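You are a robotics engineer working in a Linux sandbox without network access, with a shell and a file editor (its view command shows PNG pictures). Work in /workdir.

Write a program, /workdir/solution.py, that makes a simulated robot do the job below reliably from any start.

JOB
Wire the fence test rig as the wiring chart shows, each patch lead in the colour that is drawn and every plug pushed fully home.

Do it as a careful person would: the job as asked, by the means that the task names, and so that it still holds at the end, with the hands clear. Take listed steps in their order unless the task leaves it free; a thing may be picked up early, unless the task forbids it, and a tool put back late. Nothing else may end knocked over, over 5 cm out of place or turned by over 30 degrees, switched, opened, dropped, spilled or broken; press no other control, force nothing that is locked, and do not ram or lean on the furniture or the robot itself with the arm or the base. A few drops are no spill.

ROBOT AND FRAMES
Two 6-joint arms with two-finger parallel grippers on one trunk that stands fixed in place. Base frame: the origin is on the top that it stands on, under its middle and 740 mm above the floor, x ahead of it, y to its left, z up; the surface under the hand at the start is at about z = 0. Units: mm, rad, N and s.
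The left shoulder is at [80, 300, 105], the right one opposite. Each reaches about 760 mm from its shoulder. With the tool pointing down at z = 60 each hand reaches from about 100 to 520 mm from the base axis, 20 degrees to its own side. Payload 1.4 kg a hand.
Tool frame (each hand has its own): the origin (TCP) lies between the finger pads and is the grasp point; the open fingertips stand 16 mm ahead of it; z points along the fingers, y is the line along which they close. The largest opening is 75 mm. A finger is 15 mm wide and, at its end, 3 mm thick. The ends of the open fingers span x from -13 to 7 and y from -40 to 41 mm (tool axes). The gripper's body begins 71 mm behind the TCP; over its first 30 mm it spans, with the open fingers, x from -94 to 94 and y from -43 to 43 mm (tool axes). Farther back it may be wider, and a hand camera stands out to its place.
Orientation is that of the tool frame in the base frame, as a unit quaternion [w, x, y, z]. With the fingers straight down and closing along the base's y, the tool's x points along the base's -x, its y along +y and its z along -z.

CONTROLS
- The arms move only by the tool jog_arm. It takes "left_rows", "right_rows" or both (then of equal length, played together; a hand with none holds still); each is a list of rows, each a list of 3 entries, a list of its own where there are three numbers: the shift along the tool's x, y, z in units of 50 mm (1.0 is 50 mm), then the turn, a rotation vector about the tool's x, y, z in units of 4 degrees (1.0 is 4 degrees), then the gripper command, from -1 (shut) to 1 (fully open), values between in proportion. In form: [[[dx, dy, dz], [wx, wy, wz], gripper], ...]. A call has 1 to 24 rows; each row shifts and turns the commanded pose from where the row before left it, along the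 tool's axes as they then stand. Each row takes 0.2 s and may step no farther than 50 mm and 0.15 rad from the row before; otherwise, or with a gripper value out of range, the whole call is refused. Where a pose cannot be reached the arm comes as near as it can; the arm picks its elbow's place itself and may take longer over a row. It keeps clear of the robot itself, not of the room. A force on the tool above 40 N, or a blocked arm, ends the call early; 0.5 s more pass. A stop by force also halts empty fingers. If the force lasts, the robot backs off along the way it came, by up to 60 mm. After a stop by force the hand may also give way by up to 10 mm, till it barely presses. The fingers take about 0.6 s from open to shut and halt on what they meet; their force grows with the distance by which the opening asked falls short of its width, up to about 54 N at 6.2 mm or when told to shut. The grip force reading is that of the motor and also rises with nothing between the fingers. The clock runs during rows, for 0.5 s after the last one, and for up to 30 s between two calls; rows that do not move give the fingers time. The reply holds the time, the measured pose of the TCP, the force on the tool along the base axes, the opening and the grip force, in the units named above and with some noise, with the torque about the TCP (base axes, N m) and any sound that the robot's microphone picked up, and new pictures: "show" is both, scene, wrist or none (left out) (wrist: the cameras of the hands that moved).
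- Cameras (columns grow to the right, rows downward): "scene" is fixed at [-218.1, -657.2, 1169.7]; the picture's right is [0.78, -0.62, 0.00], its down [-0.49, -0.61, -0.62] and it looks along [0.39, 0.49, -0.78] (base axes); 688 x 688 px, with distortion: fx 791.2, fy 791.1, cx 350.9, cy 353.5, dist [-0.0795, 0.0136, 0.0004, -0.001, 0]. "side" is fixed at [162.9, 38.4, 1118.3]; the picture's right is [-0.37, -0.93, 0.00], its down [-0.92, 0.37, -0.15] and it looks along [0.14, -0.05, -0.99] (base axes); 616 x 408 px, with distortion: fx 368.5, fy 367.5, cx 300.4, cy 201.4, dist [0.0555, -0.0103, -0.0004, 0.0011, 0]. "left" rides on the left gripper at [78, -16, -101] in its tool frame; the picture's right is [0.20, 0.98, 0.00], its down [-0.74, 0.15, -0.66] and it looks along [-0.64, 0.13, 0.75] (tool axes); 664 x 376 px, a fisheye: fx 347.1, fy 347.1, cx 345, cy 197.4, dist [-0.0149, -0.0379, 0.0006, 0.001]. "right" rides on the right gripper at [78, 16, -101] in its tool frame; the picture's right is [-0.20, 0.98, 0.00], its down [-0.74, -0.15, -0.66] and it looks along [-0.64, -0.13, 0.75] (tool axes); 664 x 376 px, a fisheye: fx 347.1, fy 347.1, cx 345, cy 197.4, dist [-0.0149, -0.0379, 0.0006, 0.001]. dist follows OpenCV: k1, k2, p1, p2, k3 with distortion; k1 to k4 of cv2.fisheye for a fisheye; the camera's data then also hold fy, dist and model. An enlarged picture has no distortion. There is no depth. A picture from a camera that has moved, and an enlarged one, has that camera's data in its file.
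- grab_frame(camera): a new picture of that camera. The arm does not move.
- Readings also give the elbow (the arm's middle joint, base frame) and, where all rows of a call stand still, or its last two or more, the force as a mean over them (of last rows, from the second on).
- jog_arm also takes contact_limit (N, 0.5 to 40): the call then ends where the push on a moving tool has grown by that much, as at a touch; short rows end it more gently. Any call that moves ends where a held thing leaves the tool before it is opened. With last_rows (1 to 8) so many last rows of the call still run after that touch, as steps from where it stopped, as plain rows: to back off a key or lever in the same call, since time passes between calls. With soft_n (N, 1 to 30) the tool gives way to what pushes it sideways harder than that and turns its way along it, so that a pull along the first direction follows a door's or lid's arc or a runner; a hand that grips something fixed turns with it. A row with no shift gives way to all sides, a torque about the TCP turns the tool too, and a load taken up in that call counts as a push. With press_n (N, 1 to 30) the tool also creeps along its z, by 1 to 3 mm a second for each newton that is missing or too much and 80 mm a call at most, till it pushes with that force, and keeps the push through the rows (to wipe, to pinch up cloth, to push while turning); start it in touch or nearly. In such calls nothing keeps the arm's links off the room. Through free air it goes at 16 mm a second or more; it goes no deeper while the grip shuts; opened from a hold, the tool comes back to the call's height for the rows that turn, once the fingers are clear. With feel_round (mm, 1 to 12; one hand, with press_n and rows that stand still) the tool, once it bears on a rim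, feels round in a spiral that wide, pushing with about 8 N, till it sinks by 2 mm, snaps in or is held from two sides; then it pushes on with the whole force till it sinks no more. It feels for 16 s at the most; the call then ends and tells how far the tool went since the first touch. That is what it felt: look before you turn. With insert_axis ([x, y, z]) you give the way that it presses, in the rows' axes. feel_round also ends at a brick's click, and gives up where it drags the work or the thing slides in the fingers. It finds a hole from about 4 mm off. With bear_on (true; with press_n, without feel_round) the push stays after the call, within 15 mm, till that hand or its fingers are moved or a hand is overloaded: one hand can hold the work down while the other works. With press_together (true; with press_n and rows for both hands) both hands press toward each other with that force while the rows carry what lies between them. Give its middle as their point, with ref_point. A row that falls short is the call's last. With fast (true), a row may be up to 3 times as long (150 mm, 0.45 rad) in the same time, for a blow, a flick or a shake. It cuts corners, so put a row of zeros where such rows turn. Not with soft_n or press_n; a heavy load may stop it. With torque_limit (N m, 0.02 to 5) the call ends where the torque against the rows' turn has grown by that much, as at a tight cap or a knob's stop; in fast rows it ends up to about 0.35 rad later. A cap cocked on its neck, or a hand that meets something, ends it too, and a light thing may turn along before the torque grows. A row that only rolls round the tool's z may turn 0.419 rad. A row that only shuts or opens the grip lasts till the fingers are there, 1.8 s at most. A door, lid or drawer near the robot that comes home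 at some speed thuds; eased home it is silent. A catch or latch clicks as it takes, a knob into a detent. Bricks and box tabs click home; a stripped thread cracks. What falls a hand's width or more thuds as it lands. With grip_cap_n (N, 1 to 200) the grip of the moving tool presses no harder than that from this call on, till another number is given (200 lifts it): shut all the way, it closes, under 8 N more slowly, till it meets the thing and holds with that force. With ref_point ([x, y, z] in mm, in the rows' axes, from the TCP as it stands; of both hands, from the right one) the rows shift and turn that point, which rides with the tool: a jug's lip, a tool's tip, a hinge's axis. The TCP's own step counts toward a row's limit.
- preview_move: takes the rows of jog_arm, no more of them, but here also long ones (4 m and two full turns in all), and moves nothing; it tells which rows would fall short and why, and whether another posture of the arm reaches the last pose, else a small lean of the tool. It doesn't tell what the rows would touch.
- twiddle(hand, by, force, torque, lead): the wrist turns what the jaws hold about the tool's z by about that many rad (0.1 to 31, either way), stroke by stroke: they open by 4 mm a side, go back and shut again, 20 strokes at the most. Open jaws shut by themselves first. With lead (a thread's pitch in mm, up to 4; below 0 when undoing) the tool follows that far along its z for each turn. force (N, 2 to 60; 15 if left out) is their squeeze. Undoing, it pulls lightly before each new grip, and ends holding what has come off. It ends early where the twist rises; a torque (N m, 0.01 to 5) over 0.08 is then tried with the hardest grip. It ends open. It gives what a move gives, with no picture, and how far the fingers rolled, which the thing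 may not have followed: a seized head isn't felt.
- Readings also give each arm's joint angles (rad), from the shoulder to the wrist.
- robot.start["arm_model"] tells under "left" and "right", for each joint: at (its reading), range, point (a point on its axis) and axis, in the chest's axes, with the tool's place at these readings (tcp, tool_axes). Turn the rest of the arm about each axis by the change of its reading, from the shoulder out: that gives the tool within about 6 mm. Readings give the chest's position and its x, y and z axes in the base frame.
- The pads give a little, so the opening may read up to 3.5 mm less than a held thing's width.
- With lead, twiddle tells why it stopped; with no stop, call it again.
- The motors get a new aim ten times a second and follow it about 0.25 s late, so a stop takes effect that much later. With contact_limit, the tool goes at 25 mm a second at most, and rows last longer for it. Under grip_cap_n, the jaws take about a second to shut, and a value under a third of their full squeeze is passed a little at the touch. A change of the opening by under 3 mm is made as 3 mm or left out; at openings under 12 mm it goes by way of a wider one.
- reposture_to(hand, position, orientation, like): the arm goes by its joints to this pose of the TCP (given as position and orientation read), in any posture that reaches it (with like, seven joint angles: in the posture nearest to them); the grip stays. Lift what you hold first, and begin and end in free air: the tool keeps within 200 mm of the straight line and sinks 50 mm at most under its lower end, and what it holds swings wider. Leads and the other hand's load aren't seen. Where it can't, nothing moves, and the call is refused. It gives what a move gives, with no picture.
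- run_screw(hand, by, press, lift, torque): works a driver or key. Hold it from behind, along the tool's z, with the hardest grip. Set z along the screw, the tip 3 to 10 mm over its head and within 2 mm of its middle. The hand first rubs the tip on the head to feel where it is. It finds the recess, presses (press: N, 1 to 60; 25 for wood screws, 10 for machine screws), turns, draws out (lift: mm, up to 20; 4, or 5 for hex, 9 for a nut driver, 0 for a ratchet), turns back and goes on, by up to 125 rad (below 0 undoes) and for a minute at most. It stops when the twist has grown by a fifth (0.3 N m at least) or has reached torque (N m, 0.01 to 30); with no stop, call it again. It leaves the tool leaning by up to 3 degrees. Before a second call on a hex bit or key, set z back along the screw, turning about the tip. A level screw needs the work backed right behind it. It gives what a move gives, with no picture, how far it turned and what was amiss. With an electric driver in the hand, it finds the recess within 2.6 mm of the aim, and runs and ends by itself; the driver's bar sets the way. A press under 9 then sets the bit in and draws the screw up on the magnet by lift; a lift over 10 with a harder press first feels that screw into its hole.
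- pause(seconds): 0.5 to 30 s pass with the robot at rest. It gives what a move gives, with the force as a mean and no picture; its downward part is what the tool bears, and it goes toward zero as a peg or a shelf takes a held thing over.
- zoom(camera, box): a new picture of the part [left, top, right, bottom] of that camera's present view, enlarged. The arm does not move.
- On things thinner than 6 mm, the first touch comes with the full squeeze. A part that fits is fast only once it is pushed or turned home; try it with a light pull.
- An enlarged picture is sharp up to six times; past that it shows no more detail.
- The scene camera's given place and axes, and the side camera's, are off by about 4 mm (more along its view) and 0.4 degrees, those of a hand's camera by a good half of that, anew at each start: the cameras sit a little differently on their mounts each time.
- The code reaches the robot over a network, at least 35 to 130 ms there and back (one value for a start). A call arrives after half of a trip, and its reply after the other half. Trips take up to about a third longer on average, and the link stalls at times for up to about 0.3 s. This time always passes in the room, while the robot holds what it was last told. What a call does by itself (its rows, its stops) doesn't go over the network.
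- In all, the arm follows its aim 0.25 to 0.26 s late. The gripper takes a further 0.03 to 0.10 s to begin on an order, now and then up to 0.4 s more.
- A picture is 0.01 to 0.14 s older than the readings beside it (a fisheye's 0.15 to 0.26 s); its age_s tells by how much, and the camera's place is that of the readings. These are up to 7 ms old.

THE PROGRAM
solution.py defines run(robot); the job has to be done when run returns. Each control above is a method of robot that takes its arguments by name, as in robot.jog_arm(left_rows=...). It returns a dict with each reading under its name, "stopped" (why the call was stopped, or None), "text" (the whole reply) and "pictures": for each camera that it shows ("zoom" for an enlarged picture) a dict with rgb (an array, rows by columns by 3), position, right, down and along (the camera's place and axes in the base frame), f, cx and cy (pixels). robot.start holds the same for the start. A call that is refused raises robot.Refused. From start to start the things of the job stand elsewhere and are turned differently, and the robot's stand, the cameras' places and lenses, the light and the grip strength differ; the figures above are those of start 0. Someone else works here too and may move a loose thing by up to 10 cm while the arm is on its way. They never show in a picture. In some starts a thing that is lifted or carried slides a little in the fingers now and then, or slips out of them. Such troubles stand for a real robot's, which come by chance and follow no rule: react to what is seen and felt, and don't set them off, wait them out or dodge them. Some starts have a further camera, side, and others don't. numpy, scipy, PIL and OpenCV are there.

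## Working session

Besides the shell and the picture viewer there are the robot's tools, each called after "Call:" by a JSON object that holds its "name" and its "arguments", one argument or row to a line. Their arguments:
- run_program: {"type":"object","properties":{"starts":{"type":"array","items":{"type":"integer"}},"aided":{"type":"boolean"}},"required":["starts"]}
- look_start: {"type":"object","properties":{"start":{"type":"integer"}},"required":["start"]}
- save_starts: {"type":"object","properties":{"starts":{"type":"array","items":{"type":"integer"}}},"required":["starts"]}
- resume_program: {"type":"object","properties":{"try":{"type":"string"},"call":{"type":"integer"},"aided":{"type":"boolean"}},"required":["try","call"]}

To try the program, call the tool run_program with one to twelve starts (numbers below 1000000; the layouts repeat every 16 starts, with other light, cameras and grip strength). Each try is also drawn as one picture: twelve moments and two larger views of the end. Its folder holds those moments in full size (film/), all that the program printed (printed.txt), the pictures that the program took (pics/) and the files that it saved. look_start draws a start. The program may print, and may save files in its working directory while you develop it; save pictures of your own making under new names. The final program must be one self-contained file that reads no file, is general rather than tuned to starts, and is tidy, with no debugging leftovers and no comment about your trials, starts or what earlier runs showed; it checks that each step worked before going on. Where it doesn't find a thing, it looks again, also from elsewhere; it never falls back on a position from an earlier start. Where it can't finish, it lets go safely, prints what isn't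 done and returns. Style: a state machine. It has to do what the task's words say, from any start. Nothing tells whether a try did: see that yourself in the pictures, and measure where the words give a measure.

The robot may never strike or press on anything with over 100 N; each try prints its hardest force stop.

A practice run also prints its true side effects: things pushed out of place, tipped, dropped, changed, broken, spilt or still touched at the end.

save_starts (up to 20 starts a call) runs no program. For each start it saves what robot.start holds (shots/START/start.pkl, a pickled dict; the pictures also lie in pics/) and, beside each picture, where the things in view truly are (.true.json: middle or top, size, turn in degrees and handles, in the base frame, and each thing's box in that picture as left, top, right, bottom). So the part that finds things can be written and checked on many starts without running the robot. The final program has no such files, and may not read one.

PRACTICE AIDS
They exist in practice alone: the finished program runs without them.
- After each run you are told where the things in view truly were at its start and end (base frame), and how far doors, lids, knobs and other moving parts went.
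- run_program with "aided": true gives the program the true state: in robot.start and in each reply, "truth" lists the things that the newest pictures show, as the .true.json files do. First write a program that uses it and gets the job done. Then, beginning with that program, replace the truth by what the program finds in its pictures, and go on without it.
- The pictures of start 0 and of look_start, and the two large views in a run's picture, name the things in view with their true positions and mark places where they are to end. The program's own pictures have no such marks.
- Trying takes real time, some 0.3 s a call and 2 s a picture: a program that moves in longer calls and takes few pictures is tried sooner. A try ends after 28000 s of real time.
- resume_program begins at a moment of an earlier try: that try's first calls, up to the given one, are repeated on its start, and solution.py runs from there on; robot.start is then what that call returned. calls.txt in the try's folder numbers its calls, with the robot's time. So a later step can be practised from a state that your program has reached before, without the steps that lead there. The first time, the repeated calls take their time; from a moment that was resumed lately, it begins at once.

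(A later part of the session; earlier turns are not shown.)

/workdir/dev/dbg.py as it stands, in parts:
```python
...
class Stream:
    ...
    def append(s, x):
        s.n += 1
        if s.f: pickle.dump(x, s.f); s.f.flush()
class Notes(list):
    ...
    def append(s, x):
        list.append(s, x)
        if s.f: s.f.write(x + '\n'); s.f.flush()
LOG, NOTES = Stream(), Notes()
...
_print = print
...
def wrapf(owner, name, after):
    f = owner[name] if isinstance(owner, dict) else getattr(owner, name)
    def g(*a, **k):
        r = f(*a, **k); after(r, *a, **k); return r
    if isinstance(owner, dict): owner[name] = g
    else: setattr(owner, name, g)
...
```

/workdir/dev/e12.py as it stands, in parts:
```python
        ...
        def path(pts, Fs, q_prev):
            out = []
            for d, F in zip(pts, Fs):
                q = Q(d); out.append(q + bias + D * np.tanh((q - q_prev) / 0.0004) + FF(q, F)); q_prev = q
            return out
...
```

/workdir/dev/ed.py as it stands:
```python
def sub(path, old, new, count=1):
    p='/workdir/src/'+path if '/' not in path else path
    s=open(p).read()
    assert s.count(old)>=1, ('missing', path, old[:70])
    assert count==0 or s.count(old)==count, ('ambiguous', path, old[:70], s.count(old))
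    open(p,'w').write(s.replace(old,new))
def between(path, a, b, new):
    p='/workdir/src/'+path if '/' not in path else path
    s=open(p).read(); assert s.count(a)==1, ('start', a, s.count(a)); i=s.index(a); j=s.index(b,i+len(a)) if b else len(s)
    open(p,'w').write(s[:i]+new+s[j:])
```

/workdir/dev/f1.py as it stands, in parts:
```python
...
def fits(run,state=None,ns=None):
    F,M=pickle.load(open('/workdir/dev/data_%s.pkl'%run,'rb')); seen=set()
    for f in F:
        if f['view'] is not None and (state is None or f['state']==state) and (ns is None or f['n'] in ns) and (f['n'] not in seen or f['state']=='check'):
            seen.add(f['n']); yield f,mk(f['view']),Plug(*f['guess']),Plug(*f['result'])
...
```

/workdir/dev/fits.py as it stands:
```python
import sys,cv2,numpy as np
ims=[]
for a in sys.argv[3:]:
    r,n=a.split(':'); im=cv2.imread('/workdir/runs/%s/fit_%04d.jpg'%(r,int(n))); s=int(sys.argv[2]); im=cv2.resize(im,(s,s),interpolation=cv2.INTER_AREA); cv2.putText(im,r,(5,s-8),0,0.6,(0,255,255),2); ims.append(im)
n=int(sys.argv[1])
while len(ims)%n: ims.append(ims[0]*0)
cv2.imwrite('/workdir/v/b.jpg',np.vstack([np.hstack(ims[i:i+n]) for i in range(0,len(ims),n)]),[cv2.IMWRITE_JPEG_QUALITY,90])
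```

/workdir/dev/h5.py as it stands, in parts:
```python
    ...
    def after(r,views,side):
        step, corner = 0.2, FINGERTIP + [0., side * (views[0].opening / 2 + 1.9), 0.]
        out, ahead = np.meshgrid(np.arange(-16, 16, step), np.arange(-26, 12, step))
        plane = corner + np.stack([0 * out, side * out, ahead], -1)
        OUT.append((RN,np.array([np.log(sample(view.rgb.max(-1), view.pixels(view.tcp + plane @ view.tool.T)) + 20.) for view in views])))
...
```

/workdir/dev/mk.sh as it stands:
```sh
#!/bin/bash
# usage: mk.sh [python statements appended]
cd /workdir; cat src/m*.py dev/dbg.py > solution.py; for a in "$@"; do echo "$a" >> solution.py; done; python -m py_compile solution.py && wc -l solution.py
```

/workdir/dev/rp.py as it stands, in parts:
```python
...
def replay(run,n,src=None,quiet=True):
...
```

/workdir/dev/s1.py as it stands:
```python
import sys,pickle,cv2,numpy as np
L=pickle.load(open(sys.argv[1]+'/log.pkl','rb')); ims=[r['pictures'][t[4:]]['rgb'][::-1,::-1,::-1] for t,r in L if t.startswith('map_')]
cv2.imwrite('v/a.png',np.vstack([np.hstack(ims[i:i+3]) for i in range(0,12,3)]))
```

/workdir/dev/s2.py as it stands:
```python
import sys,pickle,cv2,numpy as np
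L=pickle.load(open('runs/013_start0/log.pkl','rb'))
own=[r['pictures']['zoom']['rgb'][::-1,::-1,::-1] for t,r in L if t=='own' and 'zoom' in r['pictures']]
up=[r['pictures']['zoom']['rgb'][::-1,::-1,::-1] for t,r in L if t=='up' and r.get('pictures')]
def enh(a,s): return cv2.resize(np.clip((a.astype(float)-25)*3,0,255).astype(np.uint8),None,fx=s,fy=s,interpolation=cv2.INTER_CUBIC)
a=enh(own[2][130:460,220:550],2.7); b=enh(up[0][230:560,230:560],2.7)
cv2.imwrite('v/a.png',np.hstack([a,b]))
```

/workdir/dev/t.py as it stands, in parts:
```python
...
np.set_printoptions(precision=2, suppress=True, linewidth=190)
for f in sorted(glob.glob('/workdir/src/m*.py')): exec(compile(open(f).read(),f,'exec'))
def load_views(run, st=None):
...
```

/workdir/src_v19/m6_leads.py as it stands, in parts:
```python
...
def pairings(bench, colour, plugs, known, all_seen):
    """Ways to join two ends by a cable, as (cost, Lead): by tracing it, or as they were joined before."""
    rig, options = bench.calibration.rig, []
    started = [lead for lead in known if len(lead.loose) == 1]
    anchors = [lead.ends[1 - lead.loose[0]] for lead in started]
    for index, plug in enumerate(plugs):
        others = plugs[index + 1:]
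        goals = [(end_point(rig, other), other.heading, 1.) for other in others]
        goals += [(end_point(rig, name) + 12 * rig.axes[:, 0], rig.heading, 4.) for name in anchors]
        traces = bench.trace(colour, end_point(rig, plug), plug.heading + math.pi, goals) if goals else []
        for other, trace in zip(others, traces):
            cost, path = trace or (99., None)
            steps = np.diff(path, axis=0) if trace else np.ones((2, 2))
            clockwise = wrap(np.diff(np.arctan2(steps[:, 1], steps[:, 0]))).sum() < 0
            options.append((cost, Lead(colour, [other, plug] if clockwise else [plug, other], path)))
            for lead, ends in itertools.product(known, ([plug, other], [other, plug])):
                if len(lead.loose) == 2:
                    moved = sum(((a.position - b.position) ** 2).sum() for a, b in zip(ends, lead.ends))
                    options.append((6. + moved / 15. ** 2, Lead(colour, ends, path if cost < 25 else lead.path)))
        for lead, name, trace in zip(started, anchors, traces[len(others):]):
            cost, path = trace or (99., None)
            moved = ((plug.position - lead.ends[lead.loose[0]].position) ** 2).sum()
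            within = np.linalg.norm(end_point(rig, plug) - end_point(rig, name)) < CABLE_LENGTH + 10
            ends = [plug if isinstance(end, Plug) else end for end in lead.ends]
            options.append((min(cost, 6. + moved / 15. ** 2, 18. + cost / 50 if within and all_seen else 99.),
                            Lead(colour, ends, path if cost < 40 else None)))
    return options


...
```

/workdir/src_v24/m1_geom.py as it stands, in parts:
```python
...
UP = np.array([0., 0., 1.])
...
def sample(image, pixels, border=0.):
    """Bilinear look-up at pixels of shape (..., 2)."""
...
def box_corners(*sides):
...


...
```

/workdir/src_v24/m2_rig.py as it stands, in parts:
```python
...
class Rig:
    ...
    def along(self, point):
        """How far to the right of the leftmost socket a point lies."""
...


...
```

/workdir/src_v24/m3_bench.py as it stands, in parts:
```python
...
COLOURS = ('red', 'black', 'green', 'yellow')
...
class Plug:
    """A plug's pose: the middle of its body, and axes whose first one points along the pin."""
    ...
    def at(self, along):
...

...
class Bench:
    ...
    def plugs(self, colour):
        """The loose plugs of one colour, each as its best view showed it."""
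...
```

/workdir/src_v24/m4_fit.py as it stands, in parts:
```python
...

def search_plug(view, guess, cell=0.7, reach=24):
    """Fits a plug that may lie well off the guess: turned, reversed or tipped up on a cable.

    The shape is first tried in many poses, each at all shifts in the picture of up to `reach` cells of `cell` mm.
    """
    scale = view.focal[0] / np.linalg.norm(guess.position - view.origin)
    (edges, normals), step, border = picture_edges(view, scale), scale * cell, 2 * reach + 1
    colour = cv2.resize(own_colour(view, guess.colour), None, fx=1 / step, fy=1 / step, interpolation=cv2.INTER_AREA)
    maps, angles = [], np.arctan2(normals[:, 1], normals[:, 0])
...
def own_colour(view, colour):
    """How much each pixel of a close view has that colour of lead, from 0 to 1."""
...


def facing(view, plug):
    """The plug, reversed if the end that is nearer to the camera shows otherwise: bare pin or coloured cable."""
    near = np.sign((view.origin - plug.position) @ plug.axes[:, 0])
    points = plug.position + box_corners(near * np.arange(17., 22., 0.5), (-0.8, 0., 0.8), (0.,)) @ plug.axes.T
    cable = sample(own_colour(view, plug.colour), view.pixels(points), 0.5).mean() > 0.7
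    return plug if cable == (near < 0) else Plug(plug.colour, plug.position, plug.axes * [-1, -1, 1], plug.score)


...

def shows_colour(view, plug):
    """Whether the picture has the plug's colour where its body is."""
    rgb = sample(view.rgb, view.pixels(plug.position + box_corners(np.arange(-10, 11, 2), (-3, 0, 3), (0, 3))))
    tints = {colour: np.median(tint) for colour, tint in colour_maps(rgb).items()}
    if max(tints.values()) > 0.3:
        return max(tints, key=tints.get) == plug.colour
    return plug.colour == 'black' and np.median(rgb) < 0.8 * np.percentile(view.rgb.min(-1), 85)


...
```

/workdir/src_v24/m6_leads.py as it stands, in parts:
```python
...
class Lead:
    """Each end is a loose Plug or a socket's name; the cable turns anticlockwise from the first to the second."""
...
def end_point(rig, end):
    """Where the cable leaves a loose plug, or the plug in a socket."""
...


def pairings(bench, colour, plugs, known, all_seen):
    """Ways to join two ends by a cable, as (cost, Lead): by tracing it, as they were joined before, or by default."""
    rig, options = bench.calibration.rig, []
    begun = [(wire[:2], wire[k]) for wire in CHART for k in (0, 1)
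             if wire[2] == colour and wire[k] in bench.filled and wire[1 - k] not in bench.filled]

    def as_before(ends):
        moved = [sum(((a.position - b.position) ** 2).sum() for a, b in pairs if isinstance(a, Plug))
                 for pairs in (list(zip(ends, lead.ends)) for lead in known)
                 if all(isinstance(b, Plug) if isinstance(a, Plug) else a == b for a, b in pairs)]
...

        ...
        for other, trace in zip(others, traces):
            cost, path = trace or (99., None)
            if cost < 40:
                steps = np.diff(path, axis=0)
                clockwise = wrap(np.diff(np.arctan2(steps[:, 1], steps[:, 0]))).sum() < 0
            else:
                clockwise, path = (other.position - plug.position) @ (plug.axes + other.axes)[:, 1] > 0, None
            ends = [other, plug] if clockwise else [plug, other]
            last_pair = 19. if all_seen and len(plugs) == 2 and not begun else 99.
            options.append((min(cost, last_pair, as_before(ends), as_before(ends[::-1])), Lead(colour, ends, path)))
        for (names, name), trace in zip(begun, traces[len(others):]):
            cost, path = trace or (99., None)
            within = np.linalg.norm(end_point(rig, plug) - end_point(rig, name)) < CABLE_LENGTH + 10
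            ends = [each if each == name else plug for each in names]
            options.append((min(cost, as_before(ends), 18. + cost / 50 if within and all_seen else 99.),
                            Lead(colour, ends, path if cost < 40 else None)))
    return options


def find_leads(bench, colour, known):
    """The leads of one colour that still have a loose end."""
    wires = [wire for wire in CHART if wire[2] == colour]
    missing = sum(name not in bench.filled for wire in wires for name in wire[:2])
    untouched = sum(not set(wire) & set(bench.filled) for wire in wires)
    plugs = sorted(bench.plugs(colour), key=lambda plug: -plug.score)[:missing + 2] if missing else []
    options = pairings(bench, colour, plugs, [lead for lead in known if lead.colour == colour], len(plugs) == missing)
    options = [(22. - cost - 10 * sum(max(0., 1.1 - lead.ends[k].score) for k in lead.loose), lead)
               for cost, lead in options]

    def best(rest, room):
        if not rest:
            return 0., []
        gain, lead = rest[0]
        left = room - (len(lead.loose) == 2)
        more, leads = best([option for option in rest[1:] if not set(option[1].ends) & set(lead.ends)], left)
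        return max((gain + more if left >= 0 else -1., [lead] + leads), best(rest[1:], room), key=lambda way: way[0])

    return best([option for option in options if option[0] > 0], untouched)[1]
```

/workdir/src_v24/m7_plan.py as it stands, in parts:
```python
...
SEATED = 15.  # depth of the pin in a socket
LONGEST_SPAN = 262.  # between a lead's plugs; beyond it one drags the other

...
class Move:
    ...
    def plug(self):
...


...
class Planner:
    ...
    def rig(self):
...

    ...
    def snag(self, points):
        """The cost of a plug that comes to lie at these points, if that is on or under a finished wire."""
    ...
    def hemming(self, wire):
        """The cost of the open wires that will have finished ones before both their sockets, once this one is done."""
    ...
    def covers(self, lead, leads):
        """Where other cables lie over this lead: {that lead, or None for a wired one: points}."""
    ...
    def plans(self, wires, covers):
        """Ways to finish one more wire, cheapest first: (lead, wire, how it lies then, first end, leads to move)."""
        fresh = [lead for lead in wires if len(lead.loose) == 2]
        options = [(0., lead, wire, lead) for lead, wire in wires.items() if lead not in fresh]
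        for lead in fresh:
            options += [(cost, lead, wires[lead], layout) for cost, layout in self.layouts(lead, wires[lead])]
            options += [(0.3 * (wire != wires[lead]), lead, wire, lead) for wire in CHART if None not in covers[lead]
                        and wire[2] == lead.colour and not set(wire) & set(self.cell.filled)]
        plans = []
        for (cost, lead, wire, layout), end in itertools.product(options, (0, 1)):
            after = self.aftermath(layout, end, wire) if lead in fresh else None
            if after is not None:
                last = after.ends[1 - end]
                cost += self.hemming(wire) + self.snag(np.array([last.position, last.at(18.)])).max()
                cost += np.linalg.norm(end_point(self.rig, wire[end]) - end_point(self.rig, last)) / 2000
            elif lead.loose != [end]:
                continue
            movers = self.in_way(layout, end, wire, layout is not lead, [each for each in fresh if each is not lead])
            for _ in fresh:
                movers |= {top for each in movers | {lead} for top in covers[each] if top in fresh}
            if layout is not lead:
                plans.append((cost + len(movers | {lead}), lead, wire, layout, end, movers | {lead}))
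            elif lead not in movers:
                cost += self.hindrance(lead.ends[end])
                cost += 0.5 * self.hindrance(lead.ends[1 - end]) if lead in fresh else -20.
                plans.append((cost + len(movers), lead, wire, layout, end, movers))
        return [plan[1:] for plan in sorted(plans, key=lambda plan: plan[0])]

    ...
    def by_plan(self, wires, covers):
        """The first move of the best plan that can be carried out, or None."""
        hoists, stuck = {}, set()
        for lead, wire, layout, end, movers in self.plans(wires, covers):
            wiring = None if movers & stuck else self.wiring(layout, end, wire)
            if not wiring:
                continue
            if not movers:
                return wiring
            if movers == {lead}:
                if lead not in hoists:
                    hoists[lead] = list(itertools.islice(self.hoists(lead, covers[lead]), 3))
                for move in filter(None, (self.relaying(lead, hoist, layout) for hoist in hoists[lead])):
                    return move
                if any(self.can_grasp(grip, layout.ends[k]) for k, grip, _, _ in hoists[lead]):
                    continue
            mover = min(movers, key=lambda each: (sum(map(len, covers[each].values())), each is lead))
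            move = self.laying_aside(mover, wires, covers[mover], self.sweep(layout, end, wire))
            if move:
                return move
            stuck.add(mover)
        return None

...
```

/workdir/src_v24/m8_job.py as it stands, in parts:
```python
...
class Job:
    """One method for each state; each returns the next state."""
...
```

View /workdir/v/b.jpg

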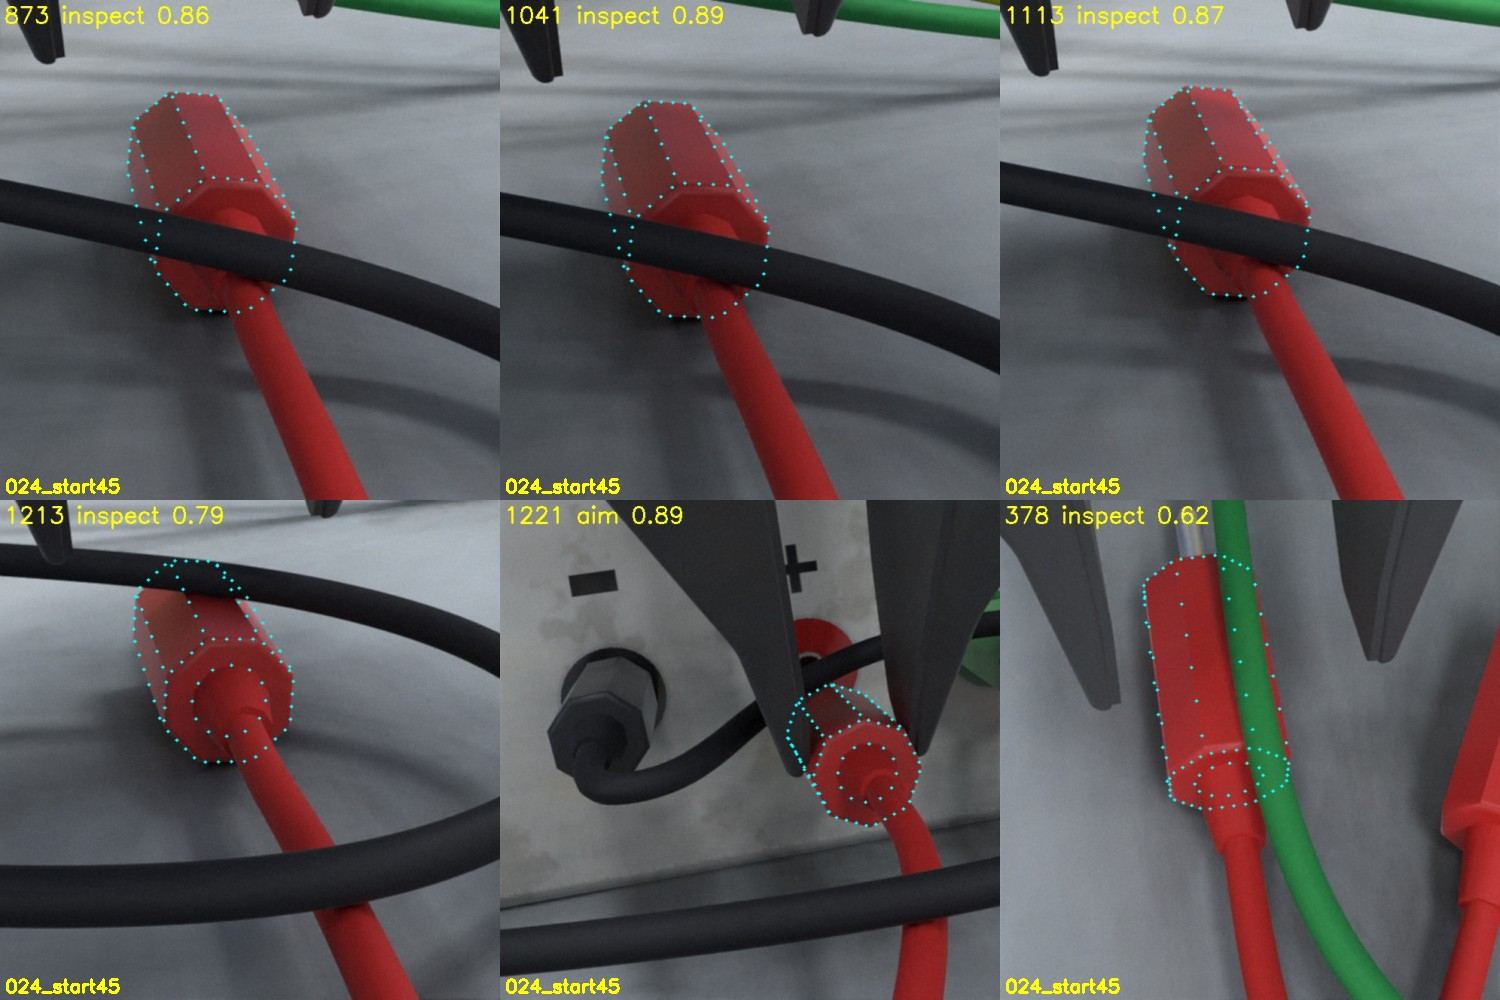

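```bash
cd /workdir; cat dev/rp.py; cat > /tmp/e.py <<'E'
exec(open('/workdir/dev/ed.py').read())
between('m4_fit.py', 'def facing(view, plug):', 'def shows_colour', '''def other_colours(view, colour):
    return np.max([own_colour(view, other) for other in COLOURS if other != colour], 0)


def facing(view, plug):
    """The plug, reversed if the end that is nearer to the camera shows otherwise: bare pin or coloured cable."""
    near = np.sign((view.origin - plug.position) @ plug.axes[:, 0])
    pixels = view.pixels(plug.position + box_corners(near * np.arange(17., 23., 0.5), (-0.8, 0., 0.8), (0.,)) @ plug.axes.T)
    own = sample(own_colour(view, plug.colour), pixels, 0.5).mean()
    uncovered = 1 - sample(other_colours(view, plug.colour), pixels).mean()
    cable = own + 0.15 * (near < 0) > 0.65 * (uncovered + 0.15)
    return plug if cable == (near < 0) else Plug(plug.colour, plug.position, plug.axes * [-1, -1, 1], plug.score)


def crossed(view, plug):
    """Whether a cable of another colour lies over the plug's back."""
    pixels = view.pixels(plug.position + box_corners(np.arange(-12, 13, 1), (-2, 0, 2), (0,)) @ plug.axes.T + 6 * UP)
    return (sample(other_colours(view, plug.colour), pixels) > 0.6).mean() > 0.15


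'''.replace("""    pixels = view.pixels(plug.position + box_corners(near * np.arange(17., 23., 0.5), (-0.8, 0., 0.8), (0.,)) @ plug.axes.T)
""", """    stub = box_corners(near * np.arange(17., 23., 0.5), (-0.8, 0., 0.8), (0.,))
    pixels = view.pixels(plug.position + stub @ plug.axes.T)
"""))
sub('m7_plan.py', "LONGEST_SPAN = 262.  # between a lead's plugs; beyond it one drags the other", "LONGEST_SPAN = 280.  # between a lead's plugs; beyond it one drags the other far")
sub('m7_plan.py', """            if after is not None:
                last = after.ends[1 - end]
""", """            if after is not None:
                span = np.linalg.norm(end_point(self.rig, wire[end]) - end_point(self.rig, layout.ends[1 - end]))
                if layout is not lead and span > LONGEST_SPAN - 22.:  # a lead never lands quite as planned
                    continue
                last = after.ends[1 - end]
""")
sub('m7_plan.py', """                cost += self.hemming(wire) + self.snag(np.array([last.position, last.at(18.)])).max()
                cost += np.linalg.norm(end_point(self.rig, wire[end]) - end_point(self.rig, last)) / 2000
""", """                cost += self.hemming(wire) + self.snag(np.array([last.position, last.at(18.)])).max() + span / 2000
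""")
sub('m6_leads.py', """            last_pair = 19. if all_seen and len(plugs) == 2 and not begun else 99.
            options.append((min(cost, last_pair, as_before(ends), as_before(ends[::-1])), Lead(colour, ends, path)))
""", """            options.append((min(cost, as_before(ends), as_before(ends[::-1])), Lead(colour, ends, path)))
""")
sub('m6_leads.py', """    return best([option for option in options if option[0] > 0], untouched)[1]
""", """    leads = best([option for option in options if option[0] > 0], untouched)[1]
    spare = [plug for plug in plugs if not any(plug in lead.ends for lead in leads)]
    if (sum(len(lead.loose) for lead in leads) == missing - 2 and sum(len(lead.loose) == 2 for lead in leads) < untouched
            and (len(spare) == 2 or len(spare) > 2 and spare[1].score > spare[2].score + 0.15)):
        leads += [lead for _, lead in options if set(lead.ends) == set(spare[:2])]  # the last two belong together
    return leads
""")
sub('m6_leads.py', '"""Ways to join two ends by a cable, as (cost, Lead): by tracing it, as they were joined before, or by default."""', '"""Ways to join two ends by a cable, as (cost, Lead): by tracing it, or as they were joined before."""')
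E
python /tmp/e.py
```

```text
"""offline replay: job = replay('015_start7', n) runs the try's own solution.py on its log up to call n"""
import sys,pickle,time,numpy as np,os
class End(Exception): pass
class Dead:
    class Refused(Exception): pass
    start=None
    def __getattr__(s,n):
        def f(**k): raise End((n,k))
        return f
def replay(run,n,src=None,quiet=True):
    G=sys.modules['__main__'].__dict__
    code=open(src or '/workdir/runs/%s/solution.py'%run).read()
    os.makedirs('/tmp/rp',exist_ok=True); os.chdir('/tmp/rp')
    exec(compile(code,'sol','exec'),G)
    st,L=G['read_log'](run) if 'read_log' in G else pickle.load(open('/workdir/runs/%s/log.pkl'%run,'rb'))
    rec=G['Rec'](Dead(),L[:n]); rec.start=st
    job=G['Job'](rec); G['job']=job
    if 'hook' in G: G['hook']()
    try: job.run()
    except End as e: pass
    os.chdir('/workdir')
    return job
```

```bash
cd /workdir; grep -h -A1 WIDE runs/02[2-4]_*/notes.txt | grep -c fit; grep -A1 WIDE runs/02[0-4]_*/notes.txt | grep fit | awk '{ if ($0 ~ /1[5-8][0-9]\.[0-9]? *\] in hand/) print substr($0,1,150) }'; cat > /tmp/r.py <<'E'
import sys; sys.path.insert(0,'/workdir/dev')
from rp import *
import glob
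NEW={}
def hook():
    exec(''.join(open(f).read() for f in sorted(glob.glob('/workdir/src/m*.py'))), NEW)
    NEW['Plug']=Plug
    f=Job.choose
    def g(s):
        for c in COLOURS:
            a=find_leads(s.bench,c,s.leads); b=NEW['find_leads'](s.bench,c,s.leads)
            if len(a)!=len(b) or any(x.ends!=y.ends for x,y in zip(a,b)):
                _print(len(LOG),c,len(a),len(b),[(round(p.score,2),int(s.rig.along(p.position))) for p in s.bench.plugs(c)])
        return f(s)
    Job.choose=g
    def after(p,v,g):
        q=NEW['search_plug'](v,g); _print(len(LOG),'old',round(p.score,2),round(p.heading,2),'new',round(q.score,2),round(q.heading,2),'guess',round(g.heading,2))
    wrapf(globals(),'search_plug',after)
replay('024_start45',875)
E
export OMP_NUM_THREADS=1; timeout 570 python /tmp/r.py
```

```text
106
runs/020_start12/notes.txt-[410]   fit 0.87 red [613.  255.9   8.6] moved [-14.5  -7.7   1.7] [   1.8   -3.6 -166.6] in hand [ 30.5   7.5 -21.4]
runs/022_start24/notes.txt-[576]   fit 0.90 red [617.9 463.4   8.3] moved [-14.2  -1.3   1.4] [   0.8   -0.7 -167.1] in hand [ 25.9   1.9 -31. ]
runs/022_start24/notes.txt-[580]   fit 0.90 red [595.4 511.3   7.9] moved [-13.6  -1.1   1. ] [   0.7    2.  -169.6] in hand [ 24.9   0.4 -38.8]
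runs/022_start29/notes.txt-[665]   fit 0.75 red [ 328.4 -211.8   11.9] moved [-3.9  2.5  5. ] [  18.2   -5.4 -167.9] in hand [  6.4   2.3 -32. ]
runs/024_start43/notes.txt-[586]   fit 0.98 black [305.9 -54.8  10.7] moved [-7.3  1.1  3.8] [ -0.3   7.5 170.1] in hand [  4.4   1.  -32.6]
runs/024_start45/notes.txt-[873]   fit 0.86 red [ 296.4 -299.9   11.9] moved [-7.5  0.8  5. ] [  1.2 -22.3 177.7] in hand [  3.3   0.6 -32.8]
runs/024_start45/notes.txt-[1041]   fit 0.89 red [ 296.6 -300.    11.5] moved [-7.4  3.9  4.6] [  1.1 -21.6 178.1] in hand [  4.7   3.1 -31.5]
runs/024_start45/notes.txt-[1113]   fit 0.87 red [ 297.5 -302.1   10.6] moved [-3.1 -1.6  3.7] [  0.1 -22.6 177.4] in hand [  7.5  -2.7 -32.7]
69 old 0.0 2.15 new 0.0 2.15 guess -0.15
[69] Could not make out a red plugTraceback (most recent call last):
  File "/tmp/r.py", line 19, in <module>
    replay('024_start45',875)
    ~~~~~~^^^^^^^^^^^^^^^^^^^
  File "/workdir/dev/rp.py", line 19, in replay
    try: job.run()
         ~~~~~~~^^
  File "sol", line 1882, in run
  File "sol", line 2427, in g
  File "sol", line 1974, in survey
  File "sol", line 1244, in look
KeyError: 'left'
```

```bash
cd /workdir; cat dev/collect.py; cat dev/f1.py; cat dev/mkstate.py; ls dev
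```

```text
"""collect.py RUN : replays a try and stores the inspect views and the moves"""
import sys; sys.path.insert(0,'/workdir/dev')
exec(open('/workdir/dev/rp.py').read())
FITS,MOVES=[],[]
def P(p): return p if isinstance(p,str) else (p.colour,p.position.copy(),p.axes.copy(),p.score)
def hook():
    G=globals()
    def after(p,v,g,*a,**k):
        if len(a)>1 and a[1] in (24,200): return
        d=dict(v.__dict__); d.pop('image',0); d['rgb']=cv2.imencode('.png',v.rgb.astype(np.uint8))[1].tobytes()
        FITS.append(dict(n=len(LOG),state=CUR[0],view=d,wide=len(a)>1 and a[1]==24,guess=P(g),result=P(p),rig=job.calibration.values[-3:].copy(),filled=list(job.cell.filled)))
    wrapf(G,'fit_plug',after)
    def chosen(r,s):
        if r in (State.INSPECT,State.TUG):
            m=s.move
            MOVES.append(dict(n=len(LOG),rig=s.calibration.values[-3:].copy(),filled=list(s.cell.filled),leads=[(l.colour,[P(e) for e in l.ends],l.path) for l in s.leads],lead=s.leads.index(m.lead),end=m.end,socket=m.socket,spot=m.spot and P(m.spot),landing=m.landing and [P(e) for e in m.landing.ends],grip=(m.grip.hand,m.grip.tilt,m.grip.backward),tug=m.piece is not None))
    wrapf(Job,'choose',chosen)
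run=sys.argv[1]; name=run
t0=time.time(); job=replay(run,10**6)
pickle.dump((FITS,MOVES),open('/workdir/dev/data_%s.pkl'%name,'wb')); import resource; sys.stderr.write('%s %d %d %.0f s %d MB\n'%(name,len(FITS),len(MOVES),time.time()-t0,resource.getrusage(0).ru_maxrss/1000))
exec(open('/workdir/dev/t.py').read())
def mk(d):
    v=View.__new__(View); d=dict(d); r=d.pop('rgb'); v.__dict__.update(d); v.image=cv2.imdecode(np.frombuffer(r,np.uint8),1) if isinstance(r,bytes) else r; v.size=np.array(v.image.shape[1::-1]); return v
def fits(run,state=None,ns=None):
    F,M=pickle.load(open('/workdir/dev/data_%s.pkl'%run,'rb')); seen=set()
    for f in F:
        if f['view'] is not None and (state is None or f['state']==state) and (ns is None or f['n'] in ns) and (f['n'] not in seen or f['state']=='check'):
            seen.add(f['n']); yield f,mk(f['view']),Plug(*f['guess']),Plug(*f['result'])
def dif(p,g): return np.r_[(p.position-g.position)@g.axes,np.degrees(turn_vector(g.axes.T@p.axes))].round(1)
def tile(v,p,t,s=380):
    im=draw_fit(v,p)[::-1,::-1]; im=cv2.resize(im,(s,s),interpolation=cv2.INTER_AREA); cv2.putText(im,'%s %.2f'%(t,p.score),(5,20),0,0.6,(0,255,255),2); return im
import sys; sys.path.insert(0,'/workdir/dev')
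exec(open('/workdir/dev/rp.py').read())
run_,n_=sys.argv[1],int(sys.argv[2]); job=replay(run_,n_)
pickle.dump(dict(start=job.cell.robot.start,values=job.calibration.values,filled=list(job.cell.filled),posts=job.posts,
  arms={h:(a.aim,a.friction,a.lean,a.opening,a.parked) for h,a in job.cell.arms.items()}),open('/workdir/dev/state_%s_%d.pkl'%(run_,n_),'wb'))
sys.stderr.write(str(job.cell.filled)+str([(a.aim-a.joints).round(3) for a in job.cell.arms.values()])+'\n')
am.py
b1.py
base.py
c1.py
c2.py
c3.py
c4.py
c5.py
cal0.pkl
caldata.pkl
collect.py
d1.py
data_019_start0.pkl
data_019_start1.pkl
data_019_start2.pkl
data_019_start4.pkl
data_019_start5.pkl
data_019_start7.pkl
data_020_start1.pkl
data_020_start10.pkl
data_020_start12.pkl
data_022_start16.pkl
data_022_start19.pkl
data_022_start22.pkl
data_022_start24.pkl
data_022_start27.pkl
data_022_start30.pkl
data_022_start31.pkl
dbg.py
e1.py
e10.py
e11.py
e12.py
e13.py
e2.py
e3.py
e4.py
e5.py
e6.py
e7.py
e8.py
e9.py
ed.py
f1.py
f2.py
f3.py
f4.py
f5.py
fake.py
fin.py
first0.pkl
first1.pkl
first11.pkl
first2.pkl
first3.pkl
first4.pkl
first5.pkl
first7.pkl
fitj.py
fitj2.py
fits.py
fr.py
fr2.py
g1.py
g2.py
g3.py
g4.py
g5.py
h1.py
h2.py
h3.py
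h4.py
h5.py
h6.py
h7.py
k1.py
l1.py
lg.py
lint.py
mk.sh
mkstate.py
model0.py
n.sh
pics.py
ps.py
ps2.py
rect.py
rp.py
s1.py
s2.py
s3.py
sfm.pkl
sfm.py
sfm2.pkl
sfm2.py
sheet.py
shots.py
stat.py
state_020_start1_592.pkl
t.py
tops.py
u.py
w1.py
w2.py
w3.py
w4.py
w5.py
w6.py
w7.py
w8.py
w9.py
x1.py
x2.py
```

```bash
cd /workdir; python dev/fits.py 4 420 020_start12:410 022_start24:576 022_start29:665 024_start43:586; export OMP_NUM_THREADS=1; (timeout 560 python dev/collect.py 024_start45 >/dev/null 2>/tmp/c45 &  timeout 560 python dev/collect.py 024_start43 > /dev/null 2>/tmp/c43; wait); tail -n 3 /tmp/c45 /tmp/c43
```

```text
==> /tmp/c45 <==
024_start45 95 44 475 s 620 MB

==> /tmp/c43 <==
  File "sol", line 1042, in joints
  File "sol", line 554, in read_joints
KeyError: 'left_joint angles'
```

View /workdir/v/b.jpg

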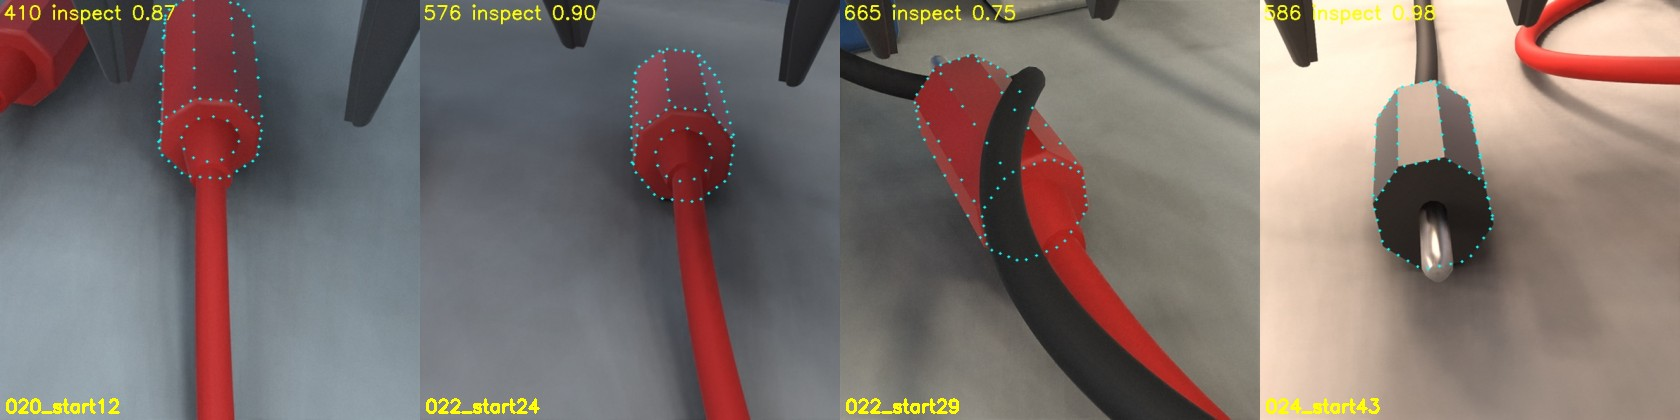

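```bash
cd /workdir; cat > /tmp/e.py <<'E'
exec(open('/workdir/dev/ed.py').read())
sub('m7_plan.py', "mover = min(movers, key=lambda each: (sum(map(len, covers[each].values())), each is lead))",
"""mover = min((each for each in wires if each in movers),
                        key=lambda each: (sum(map(len, covers[each].values())), each is lead))""")
E
python /tmp/e.py; cat dev/t.py; cat > /tmp/f.py <<'E'
exec(open('/workdir/dev/f1.py').read())
import glob
for path in sorted(glob.glob('/workdir/dev/data_02*.pkl')):
    run=path[18:-4]; n=0; bad=[]
    for f,v,g,p in fits(run,'inspect'):
        if p.score<0.6: continue
        n+=1
        rev=Plug(p.colour,p.position,p.axes*[-1,-1,1],p.score)
        a,b=facing(v,p) is p, facing(v,rev) is not rev
        if not (a and b): bad.append((f['n'],p.colour,round(p.score,2),a,b))
    _print(run,n,bad)
E
export OMP_NUM_THREADS=1; python /tmp/f.py
```

```text
import sys,pickle,glob,time,os
import numpy as np
np.set_printoptions(precision=2, suppress=True, linewidth=190)
for f in sorted(glob.glob('/workdir/src/m*.py')): exec(compile(open(f).read(),f,'exec'))
def load_views(run, st=None):
    L=pickle.load(open(run+'/log.pkl','rb'))
    if st is None: st=L[0][1]
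    cal=Calibration(st); V=[]; last=st
    for t,r in L:
        if t=='start': continue
        if 'left_position' in r: last=r
        for k,c in (r.get('pictures') or {}).items():
            if c['position'][2]>500: continue
            h=min(HANDS,key=lambda h:abs(np.linalg.norm(np.array(c['position'])-last[h+'_position'])-129)+0.01*np.linalg.norm(np.array(c['position'])-last[h+'_position']-orientation(last,h)@cal.mounts[h][0])*100)
            v=View(c,h,{k:read_joints(last,k,cal.chains[k]) for k in HANDS},last[h+'_gripper_width']); v.tag=t; v.truth=r.get('truth'); V.append(cal.place(v))
    return st,cal,V
def bgr(v): return np.clip(v.rgb[...,::-1],0,255).astype(np.uint8).copy()
def sheet(ims,n,path='/workdir/v/a.png'):
    ims=list(ims)
    while len(ims)%n: ims.append(ims[0]*0)
    cv2.imwrite(path,np.vstack([np.hstack(ims[i:i+n]) for i in range(0,len(ims),n)]))

def calib(cal,V):
    for v in V: cal.note(v,find_controller(v))
    cal.guess_rig(); cal.solve(1.5)
    for reach in (10,5,2):
        cal.sightings={}
        for v in V: cal.note(cal.place(v),measure_sockets(v,cal.rig,reach))
        m=cal.solve()
    for v in V: cal.place(v)
    return m
def showcal(cal):
    for h in HANDS:
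        a=cal.values[cal._part(h)]; print('  ',h,np.degrees(a[:6]),np.degrees(a[6:9]),a[9:12],np.degrees(a[12:15]),a[15:])
    print('  rig',cal.rig.origin,np.degrees(cal.rig.heading))
def top_image(b,plugs=(),leads=()):
    im=np.clip(b.rgb[...,::-1]*150,0,255).astype(np.uint8).copy(); im[b.quality==0]=(60,0,60)
    P=lambda p: tuple(int(round(x)) for x in Bench.cell(np.asarray(p)[:2]))
    for l in leads:
        for p in l: cv2.circle(im,P(p),1,(255,255,255),-1)
    for p in plugs:
        cv2.arrowedLine(im,P(p.position),P(p.position+30*level(p.heading)),(255,255,0),1); cv2.putText(im,'%.2f'%p.score,P(p.position+[38,12,0]),0,0.35,(255,255,255),1)
    return im
def draw_fit(v,p,im=None,col=(0,255,255),edges=False):
    im=bgr(v) if im is None else im
    if edges:
        e,_=picture_edges(v,v.focal[0]/np.linalg.norm(p.position-v.origin)); e=e.astype(int); im[e[:,1],e[:,0]]=(255,128,0)
    pl,_,_=plug_edges((v.origin-p.position)@p.axes)
    for x in v.pixels(p.position+pl@p.axes.T):
        if np.isfinite(x).all(): cv2.circle(im,(int(x[0]*16),int(x[1]*16)),36,col,-1,cv2.LINE_AA,4)
    x=v.pixels(p.at(PIN_END))
    if np.isfinite(x).all(): cv2.drawMarker(im,(int(x[0]),int(x[1])),(0,255,0),cv2.MARKER_CROSS,14,1)
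    cv2.putText(im,'%.2f'%p.score,(5,22),0,0.8,(0,255,255),2)
    return imTraceback (most recent call last):
  File "/tmp/f.py", line 11, in <module>
    _print(run,n,bad)
    ^^^^^^
NameError: name '_print' is not defined. Did you mean: 'print'?
```

```bash
cd /workdir; sed -i 's/_print/print/' /tmp/f.py; export OMP_NUM_THREADS=1; python /tmp/f.py
```

```text
020_start1 29 [(558, 'black', 0.6, False, False)]
020_start10 23 []
020_start12 23 []
022_start16 25 []
022_start19 25 []
022_start22 24 []
022_start24 24 []
022_start27 24 []
022_start30 26 []
022_start31 28 []
024_start45 41 []
```

```bash
cd /workdir; sed -i 's/,875)/,385)/' /tmp/r.py; export OMP_NUM_THREADS=1; (timeout 400 python /tmp/r.py > /tmp/o1 2>&1 & timeout 400 python /tmp/r.py > /tmp/o2 2>&1; wait); tail -n 8 /tmp/o1 /tmp/o2 | cut -c1-200
```

```text
==> /tmp/o1 <==
  File "/workdir/dev/rp.py", line 19, in replay
    try: job.run()
         ~~~~~~~^^
  File "sol", line 1882, in run
  File "sol", line 2427, in g
  File "sol", line 1974, in survey
  File "sol", line 1244, in look
KeyError: 'left'

==> /tmp/o2 <==
  File "/workdir/dev/rp.py", line 19, in replay
    try: job.run()
         ~~~~~~~^^
  File "sol", line 1882, in run
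  File "sol", line 2427, in g
  File "sol", line 1974, in survey
  File "sol", line 1244, in look
KeyError: 'left'
```

```bash
cd /workdir; python - <<'E'
s=open('runs/024_start45/solution.py').read()
open('/tmp/s1.py','w').write(s.replace("mover = min(movers,","mover = min([e for e in wires if e in movers],"))
open('/tmp/s2.py','w').write(s.replace("mover = min(movers,","mover = min([e for e in wires if e in movers][::-1],"))
E
sed -i 's/,385)/,385,sys.argv[1])/' /tmp/r.py; export OMP_NUM_THREADS=1; (timeout 400 python /tmp/r.py /tmp/s1.py > /tmp/o1 2>&1 & timeout 400 python /tmp/r.py /tmp/s2.py > /tmp/o2 2>&1; wait); tail -n 8 /tmp/o1 /tmp/o2 | cut -c1-200
```

```text
==> /tmp/o1 <==
304 red 1 2 [(1.32, 551), (1.27, -172), (1.27, 593), (1.1, -161), (0.96, 570)]
311 red 1 2 [(1.34, 589), (1.34, 549), (1.27, -172), (1.1, -161), (0.96, 570)]
348 red 1 2 [(1.35, 549), (1.34, 589), (1.26, -181), (1.17, -164), (0.98, 571)]
378 old 0.62 0.2 new 0.62 0.2 guess 0.25
[378] Could not make out a red plug

==> /tmp/o2 <==
  File "/workdir/dev/rp.py", line 19, in replay
    try: job.run()
         ~~~~~~~^^
  File "sol", line 1882, in run
  File "sol", line 2427, in g
  File "sol", line 1974, in survey
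  File "sol", line 1244, in look
KeyError: 'left'
```

```bash
cd /workdir; grep -n "check ->\|finish ->\|reseat ->" runs/022_start30/notes.txt | tail -5; tail -n 30 runs/022_start30/notes.txt | cut -c1-120 | grep -v fit | head -20; tail -n 3 runs/022_start30/calls.txt | cut -c1-150
```

```text
549:[675] check -> RESEAT t=1449 cpu=4.9 calls=17 
550:[675] reseat -> CHOOSE t=1449 cpu=0.0 calls=0 
555:[676] finish -> DONE t=1453 cpu=0.1 calls=1 [413.5 360.5   0.2] tips 4 posts 102 sightings [11, 8, 6, 7, 6, 4, 8, 6, 7, 13, 10, 7, 5, 6, 5, 4, 5, 6, 6, 4, 6, 4, 3, 6, 4, 5, 6, 5, 7, 6, 3, 5, 6, 5, 6, 4, 6, 3, 3, 5, 4, 3, 3, 3]
[655] press -> RELEASE t=1421 cpu=0.0 calls=2 
[656]   grip 24.0 24.6 0.1
[658]   slide err [-0.4  0.5 -1.2] [-0.2  0.   0.3] tipz 56.4
[658] release -> CHOOSE t=1424 cpu=0.4 calls=3 
[658] choose -> CHECK t=1424 cpu=0.0 calls=0 
[675] check -> RESEAT t=1449 cpu=4.9 calls=17 
[675] reseat -> CHOOSE t=1449 cpu=0.0 calls=0 
[675] choose -> FINISH t=1449 cpu=0.0 calls=0 
[676] PRINT The rig is wired as the chart shows.
[676]    left [-0.2  0.1  0.2  2.3 -1.3 -0.9] [ 0.3 -0.1  0.2] [-1.  -0.5  0.3] [-0.   0.3  0. ] [-3.6]
[676]    right [ 1.   0.6 -0.3  2.3  2.  -2.7] [-0.  -0.1  0.3] [-2.9  0.1  3.5] [ 0.1  0.3 -0.1] [-2.8]
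[676] finish -> DONE t=1453 cpu=0.1 calls=1 [413.5 360.5   0.2] tips 4 posts 102 sightings [11, 8, 6, 7, 6, 4, 8, 6, 7, 
[676] real 2710 s, cpu 204 s, 380 MB
674 1449.4 s jog_arm
675 1449.5 s zoom
676 1452.6 s jog_arm
```

```bash
cd /workdir; export OMP_NUM_THREADS=1; python - <<'E'
s=open('runs/022_start30/solution.py').read()
assert "mover = min(movers," in s
open('/tmp/s1.py','w').write(s.replace("mover = min(movers,","mover = min([e for e in wires if e in movers],"))
E
sed -i 's/job=replay(run_,n_)/job=replay(run_,n_,sys.argv[3] if len(sys.argv)>3 else None)/' dev/mkstate.py; (timeout 560 python dev/mkstate.py 022_start30 658 >/dev/null 2>/tmp/o1 & sleep 5; timeout 550 python dev/mkstate.py 022_start30 658 /tmp/s1.py >/dev/null 2>/tmp/o2; wait); tail -n 2 /tmp/o1 /tmp/o2 | cut -c1-500; bash dev/mk.sh "RESUME=('022_start30_658','CHECK')"
```

```text
==> /tmp/o1 <==
['BAT +', 'BATTERY +', 'ENERGISER -', 'OUT -', 'OUT +', 'ENERGISER +', 'ENERGISER EARTH', 'METER EARTH', 'ENERGISER FENCE', 'METER FENCE', 'BATTERY -', 'BAT -', 'PV -', 'SOLAR -', 'PV +', 'SOLAR +'][array([ 0.1,  0.2, -0.4,  0.6,  0.1,  0. ]), array([-0.,  0., -0.,  0.,  0.,  0.])]

==> /tmp/o2 <==
['BAT +', 'BATTERY +', 'ENERGISER -', 'OUT -', 'OUT +', 'ENERGISER +', 'ENERGISER EARTH', 'METER EARTH', 'ENERGISER FENCE', 'METER FENCE', 'BATTERY -', 'BAT -', 'PV -', 'SOLAR -', 'PV +', 'SOLAR +'][array([ 0.1,  0.2, -0.4,  0.6,  0.1,  0. ]), array([-0.,  0., -0.,  0.,  0.,  0.])]
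2478 solution.py
```

Call:
{"name": "resume_program", "arguments": {
  "try": "022_start30",
  "call": 658
}}

```text
start 30: the program ran to its end; ended at 1509 s after 46 calls; force stops 0; side effects: none; picture: runs/025_start30/film.png
truly, at the start (base frame, mm): red patch lead middle [215.0, 280.0, 3.0]; red plug middle [317.0, 322.0, 7.0], turned -81.0 degrees; red plug middle [325.0, 273.0, 7.0], turned -81.0 degrees; black patch lead middle [225.0, 409.0, 3.0]; black plug middle [332.0, 434.0, 7.0], turned -90.0 degrees; black plug middle [332.0, 384.0, 7.0], turned -90.0 degrees; red patch lead middle [254.0, 121.0, 3.0]; red plug middle [371.0, 118.0, 7.0], turned -104.0 degrees; red plug middle [345.0, 70.0, 7.0], turned -101.0 degrees; black patch lead middle [245.0, 144.0, 6.0]; black plug middle [337.0, 209.0, 7.0], turned -69.0 degrees; black plug middle [352.0, 161.0, 8.0], turned -68.0 degrees; red patch lead middle [269.0, -243.0, 3.0]; red plug middle [366.0, -189.0, 7.0], turned -74.0 degrees; red plug middle [380.0, -237.0, 7.0], turned -74.0 degrees; black patch lead middle [202.0, -1.0, 3.0]
truly, at the end (base frame, mm): red patch lead middle [322.0, 250.0, 21.0]; red plug middle [414.0, 362.0, 35.0], turned -90.0 degrees; red plug middle [414.0, 140.0, 35.0], turned -90.0 degrees; black patch lead middle [315.0, 128.0, 19.0]; black plug middle [414.0, 218.0, 35.0], turned -90.0 degrees; black plug middle [414.0, 38.0, 35.0], turned -90.0 degrees; red patch lead middle [316.0, 161.0, 17.0]; red plug middle [414.0, 252.0, 35.0], turned -90.0 degrees; red plug middle [414.0, 72.0, 35.0], turned -90.0 degrees; black patch lead middle [364.0, 188.0, 57.0]; black plug middle [414.0, 328.0, 35.0], turned -89.0 degrees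; black plug middle [414.0, 106.0, 35.0], turned -90.0 degrees; red patch lead middle [311.0, -69.0, 20.0]; red plug middle [414.0, 4.0, 35.0], turned -90.0 degrees; red plug middle [414.0, -143.0, 35.0], turned -90.0 degrees; black patch lead middle [308.0, -68.0, 18.0]
[46] The rig is wired as the chart shows.
```

```bash
cd /workdir; cut -c1-170 runs/025_start30/notes.txt | grep -v "fit 0.[89]" | head -40
```

```text
[4]   fit 0.78 red [400.8 249.7  35.2] moved [ 0.6 -0.8  0.2] [-2.7 -0.5 -0.2] in hand [ 71.5  15.1 -51.2]
[4]   fit 0.74 black [401.  215.8  35. ] moved [ 0.7 -0.6 -0. ] [-4.7 -2.5  0.2] in hand [ 71.8 -18.7 -51.4]
[6]   fit 0.60 red [401.  138.3  35.6] moved [ 0.5 -0.1  0.6] [ 6.4 -0.5 -0.7] in hand [ 74.   17.8 -52. ]
[8]   fit 0.76 red [400.7  70.1  35.7] moved [-0.1 -0.4  0.7] [-0.8 -2.6 -1. ] in hand [ 73.8  16.8 -52.7]
[11]   fit 0.77 red [399.6   3.9  35.7] moved [-1.3  1.4  0.7] [ 0.3 -2.8 -0.2] in hand [ 68.3  20.2 -54.5]
[11]   fit 0.78 black [400.7 -30.3  35. ] moved [-0.3  1.2 -0. ] [-2.9 -3.1  0.4] in hand [ 69.6 -14.  -54.5]
[17] check -> RESEAT t=1457 cpu=7.4 calls=17 
[20]   settle err [ 1.6 -1.9  0.2] fric [ 1.6  9.6 10.2  6.   4.1  4.4]
[22]   slide err [-2.3  0.8 -1.4] [-0.1  0.4 -0.5] tipz 27.9
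[23]   grip 0.0 13.2 57.6
[23] reseat -> PRESS t=1468 cpu=0.6 calls=6 
[24] heard snap
[24]   push (12.0, np.float64(28.0), 4) [16.7 -0.1  0.5] None
[24] press -> RELEASE t=1472 cpu=0.0 calls=1 
[25]   grip 24.0 24.3 0.0
[27]   slide err [0.5 0.4 1.8] [-0.1 -0.2 -0.3] tipz 59.7
[27] release -> CHOOSE t=1474 cpu=0.6 calls=3 
[27] choose -> CHECK t=1474 cpu=0.0 calls=0 
[32]   fit 0.71 red [400.8 249.8  35.2] moved [ 0.6 -0.7  0.2] [-2.7 -2.1 -0.8] in hand [ 75.6  16.1 -53.1]
[32]   fit 0.69 black [401.1 215.8  35.2] moved [ 0.7 -0.6  0.2] [-5.3 -1.1  0.2] in hand [ 76.  -17.8 -53.1]
[34]   fit 0.60 red [401.3 138.1  35.3] moved [ 0.7 -0.3  0.3] [ 5.8 -2.9 -1.5] in hand [ 68.7  18.  -50.3]
[36]   fit 0.79 red [400.8  70.2  35.6] moved [ 0.1 -0.2  0.6] [-1.  -2.5 -1.1] in hand [ 69.2  17.6 -51.3]
[39]   fit 0.79 black [400.7 -30.3  35.1] moved [-0.4  1.2  0.1] [-2.8 -3.2  0.5] in hand [ 71.1 -16.8 -51.4]
[45] check -> RESEAT t=1505 cpu=7.2 calls=18 
[45] reseat -> CHOOSE t=1505 cpu=0.0 calls=0 
[45] choose -> FINISH t=1505 cpu=0.0 calls=0 
[46] PRINT The rig is wired as the chart shows.
[46]    left [-0.2  0.1  0.2  2.3 -1.3 -0.9] [ 0.3 -0.1  0.2] [-1.  -0.5  0.3] [-0.   0.3  0. ] [-3.6]
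[46]    right [ 1.   0.6 -0.3  2.3  2.  -2.7] [-0.  -0.1  0.3] [-2.9  0.1  3.5] [ 0.1  0.3 -0.1] [-2.8]
[46] finish -> DONE t=1509 cpu=0.1 calls=1 [413.5 360.5   0.2] tips 0 posts 132 sightings []
[46] real 127 s, cpu 24 s, 177 MB
```

```bash
cd /workdir; awk 'length>120 {print FILENAME":"FNR": "$0}' src/m*.py; python - <<'E'
exec(open('/workdir/dev/ed.py').read())
sub('m6_leads.py', """    if (sum(len(lead.loose) for lead in leads) == missing - 2 and sum(len(lead.loose) == 2 for lead in leads) < untouched
            and (len(spare) == 2 or len(spare) > 2 and spare[1].score > spare[2].score + 0.15)):
""", """    counts = [len(lead.loose) for lead in leads]
    if (sum(counts) == missing - 2 and counts.count(2) < untouched
            and (len(spare) == 2 or len(spare) > 2 and spare[1].score > spare[2].score + 0.15)):
""")
E
bash dev/mk.sh
```

```text
src/m6_leads.py:97:     if (sum(len(lead.loose) for lead in leads) == missing - 2 and sum(len(lead.loose) == 2 for lead in leads) < untouched
2478 solution.py
```

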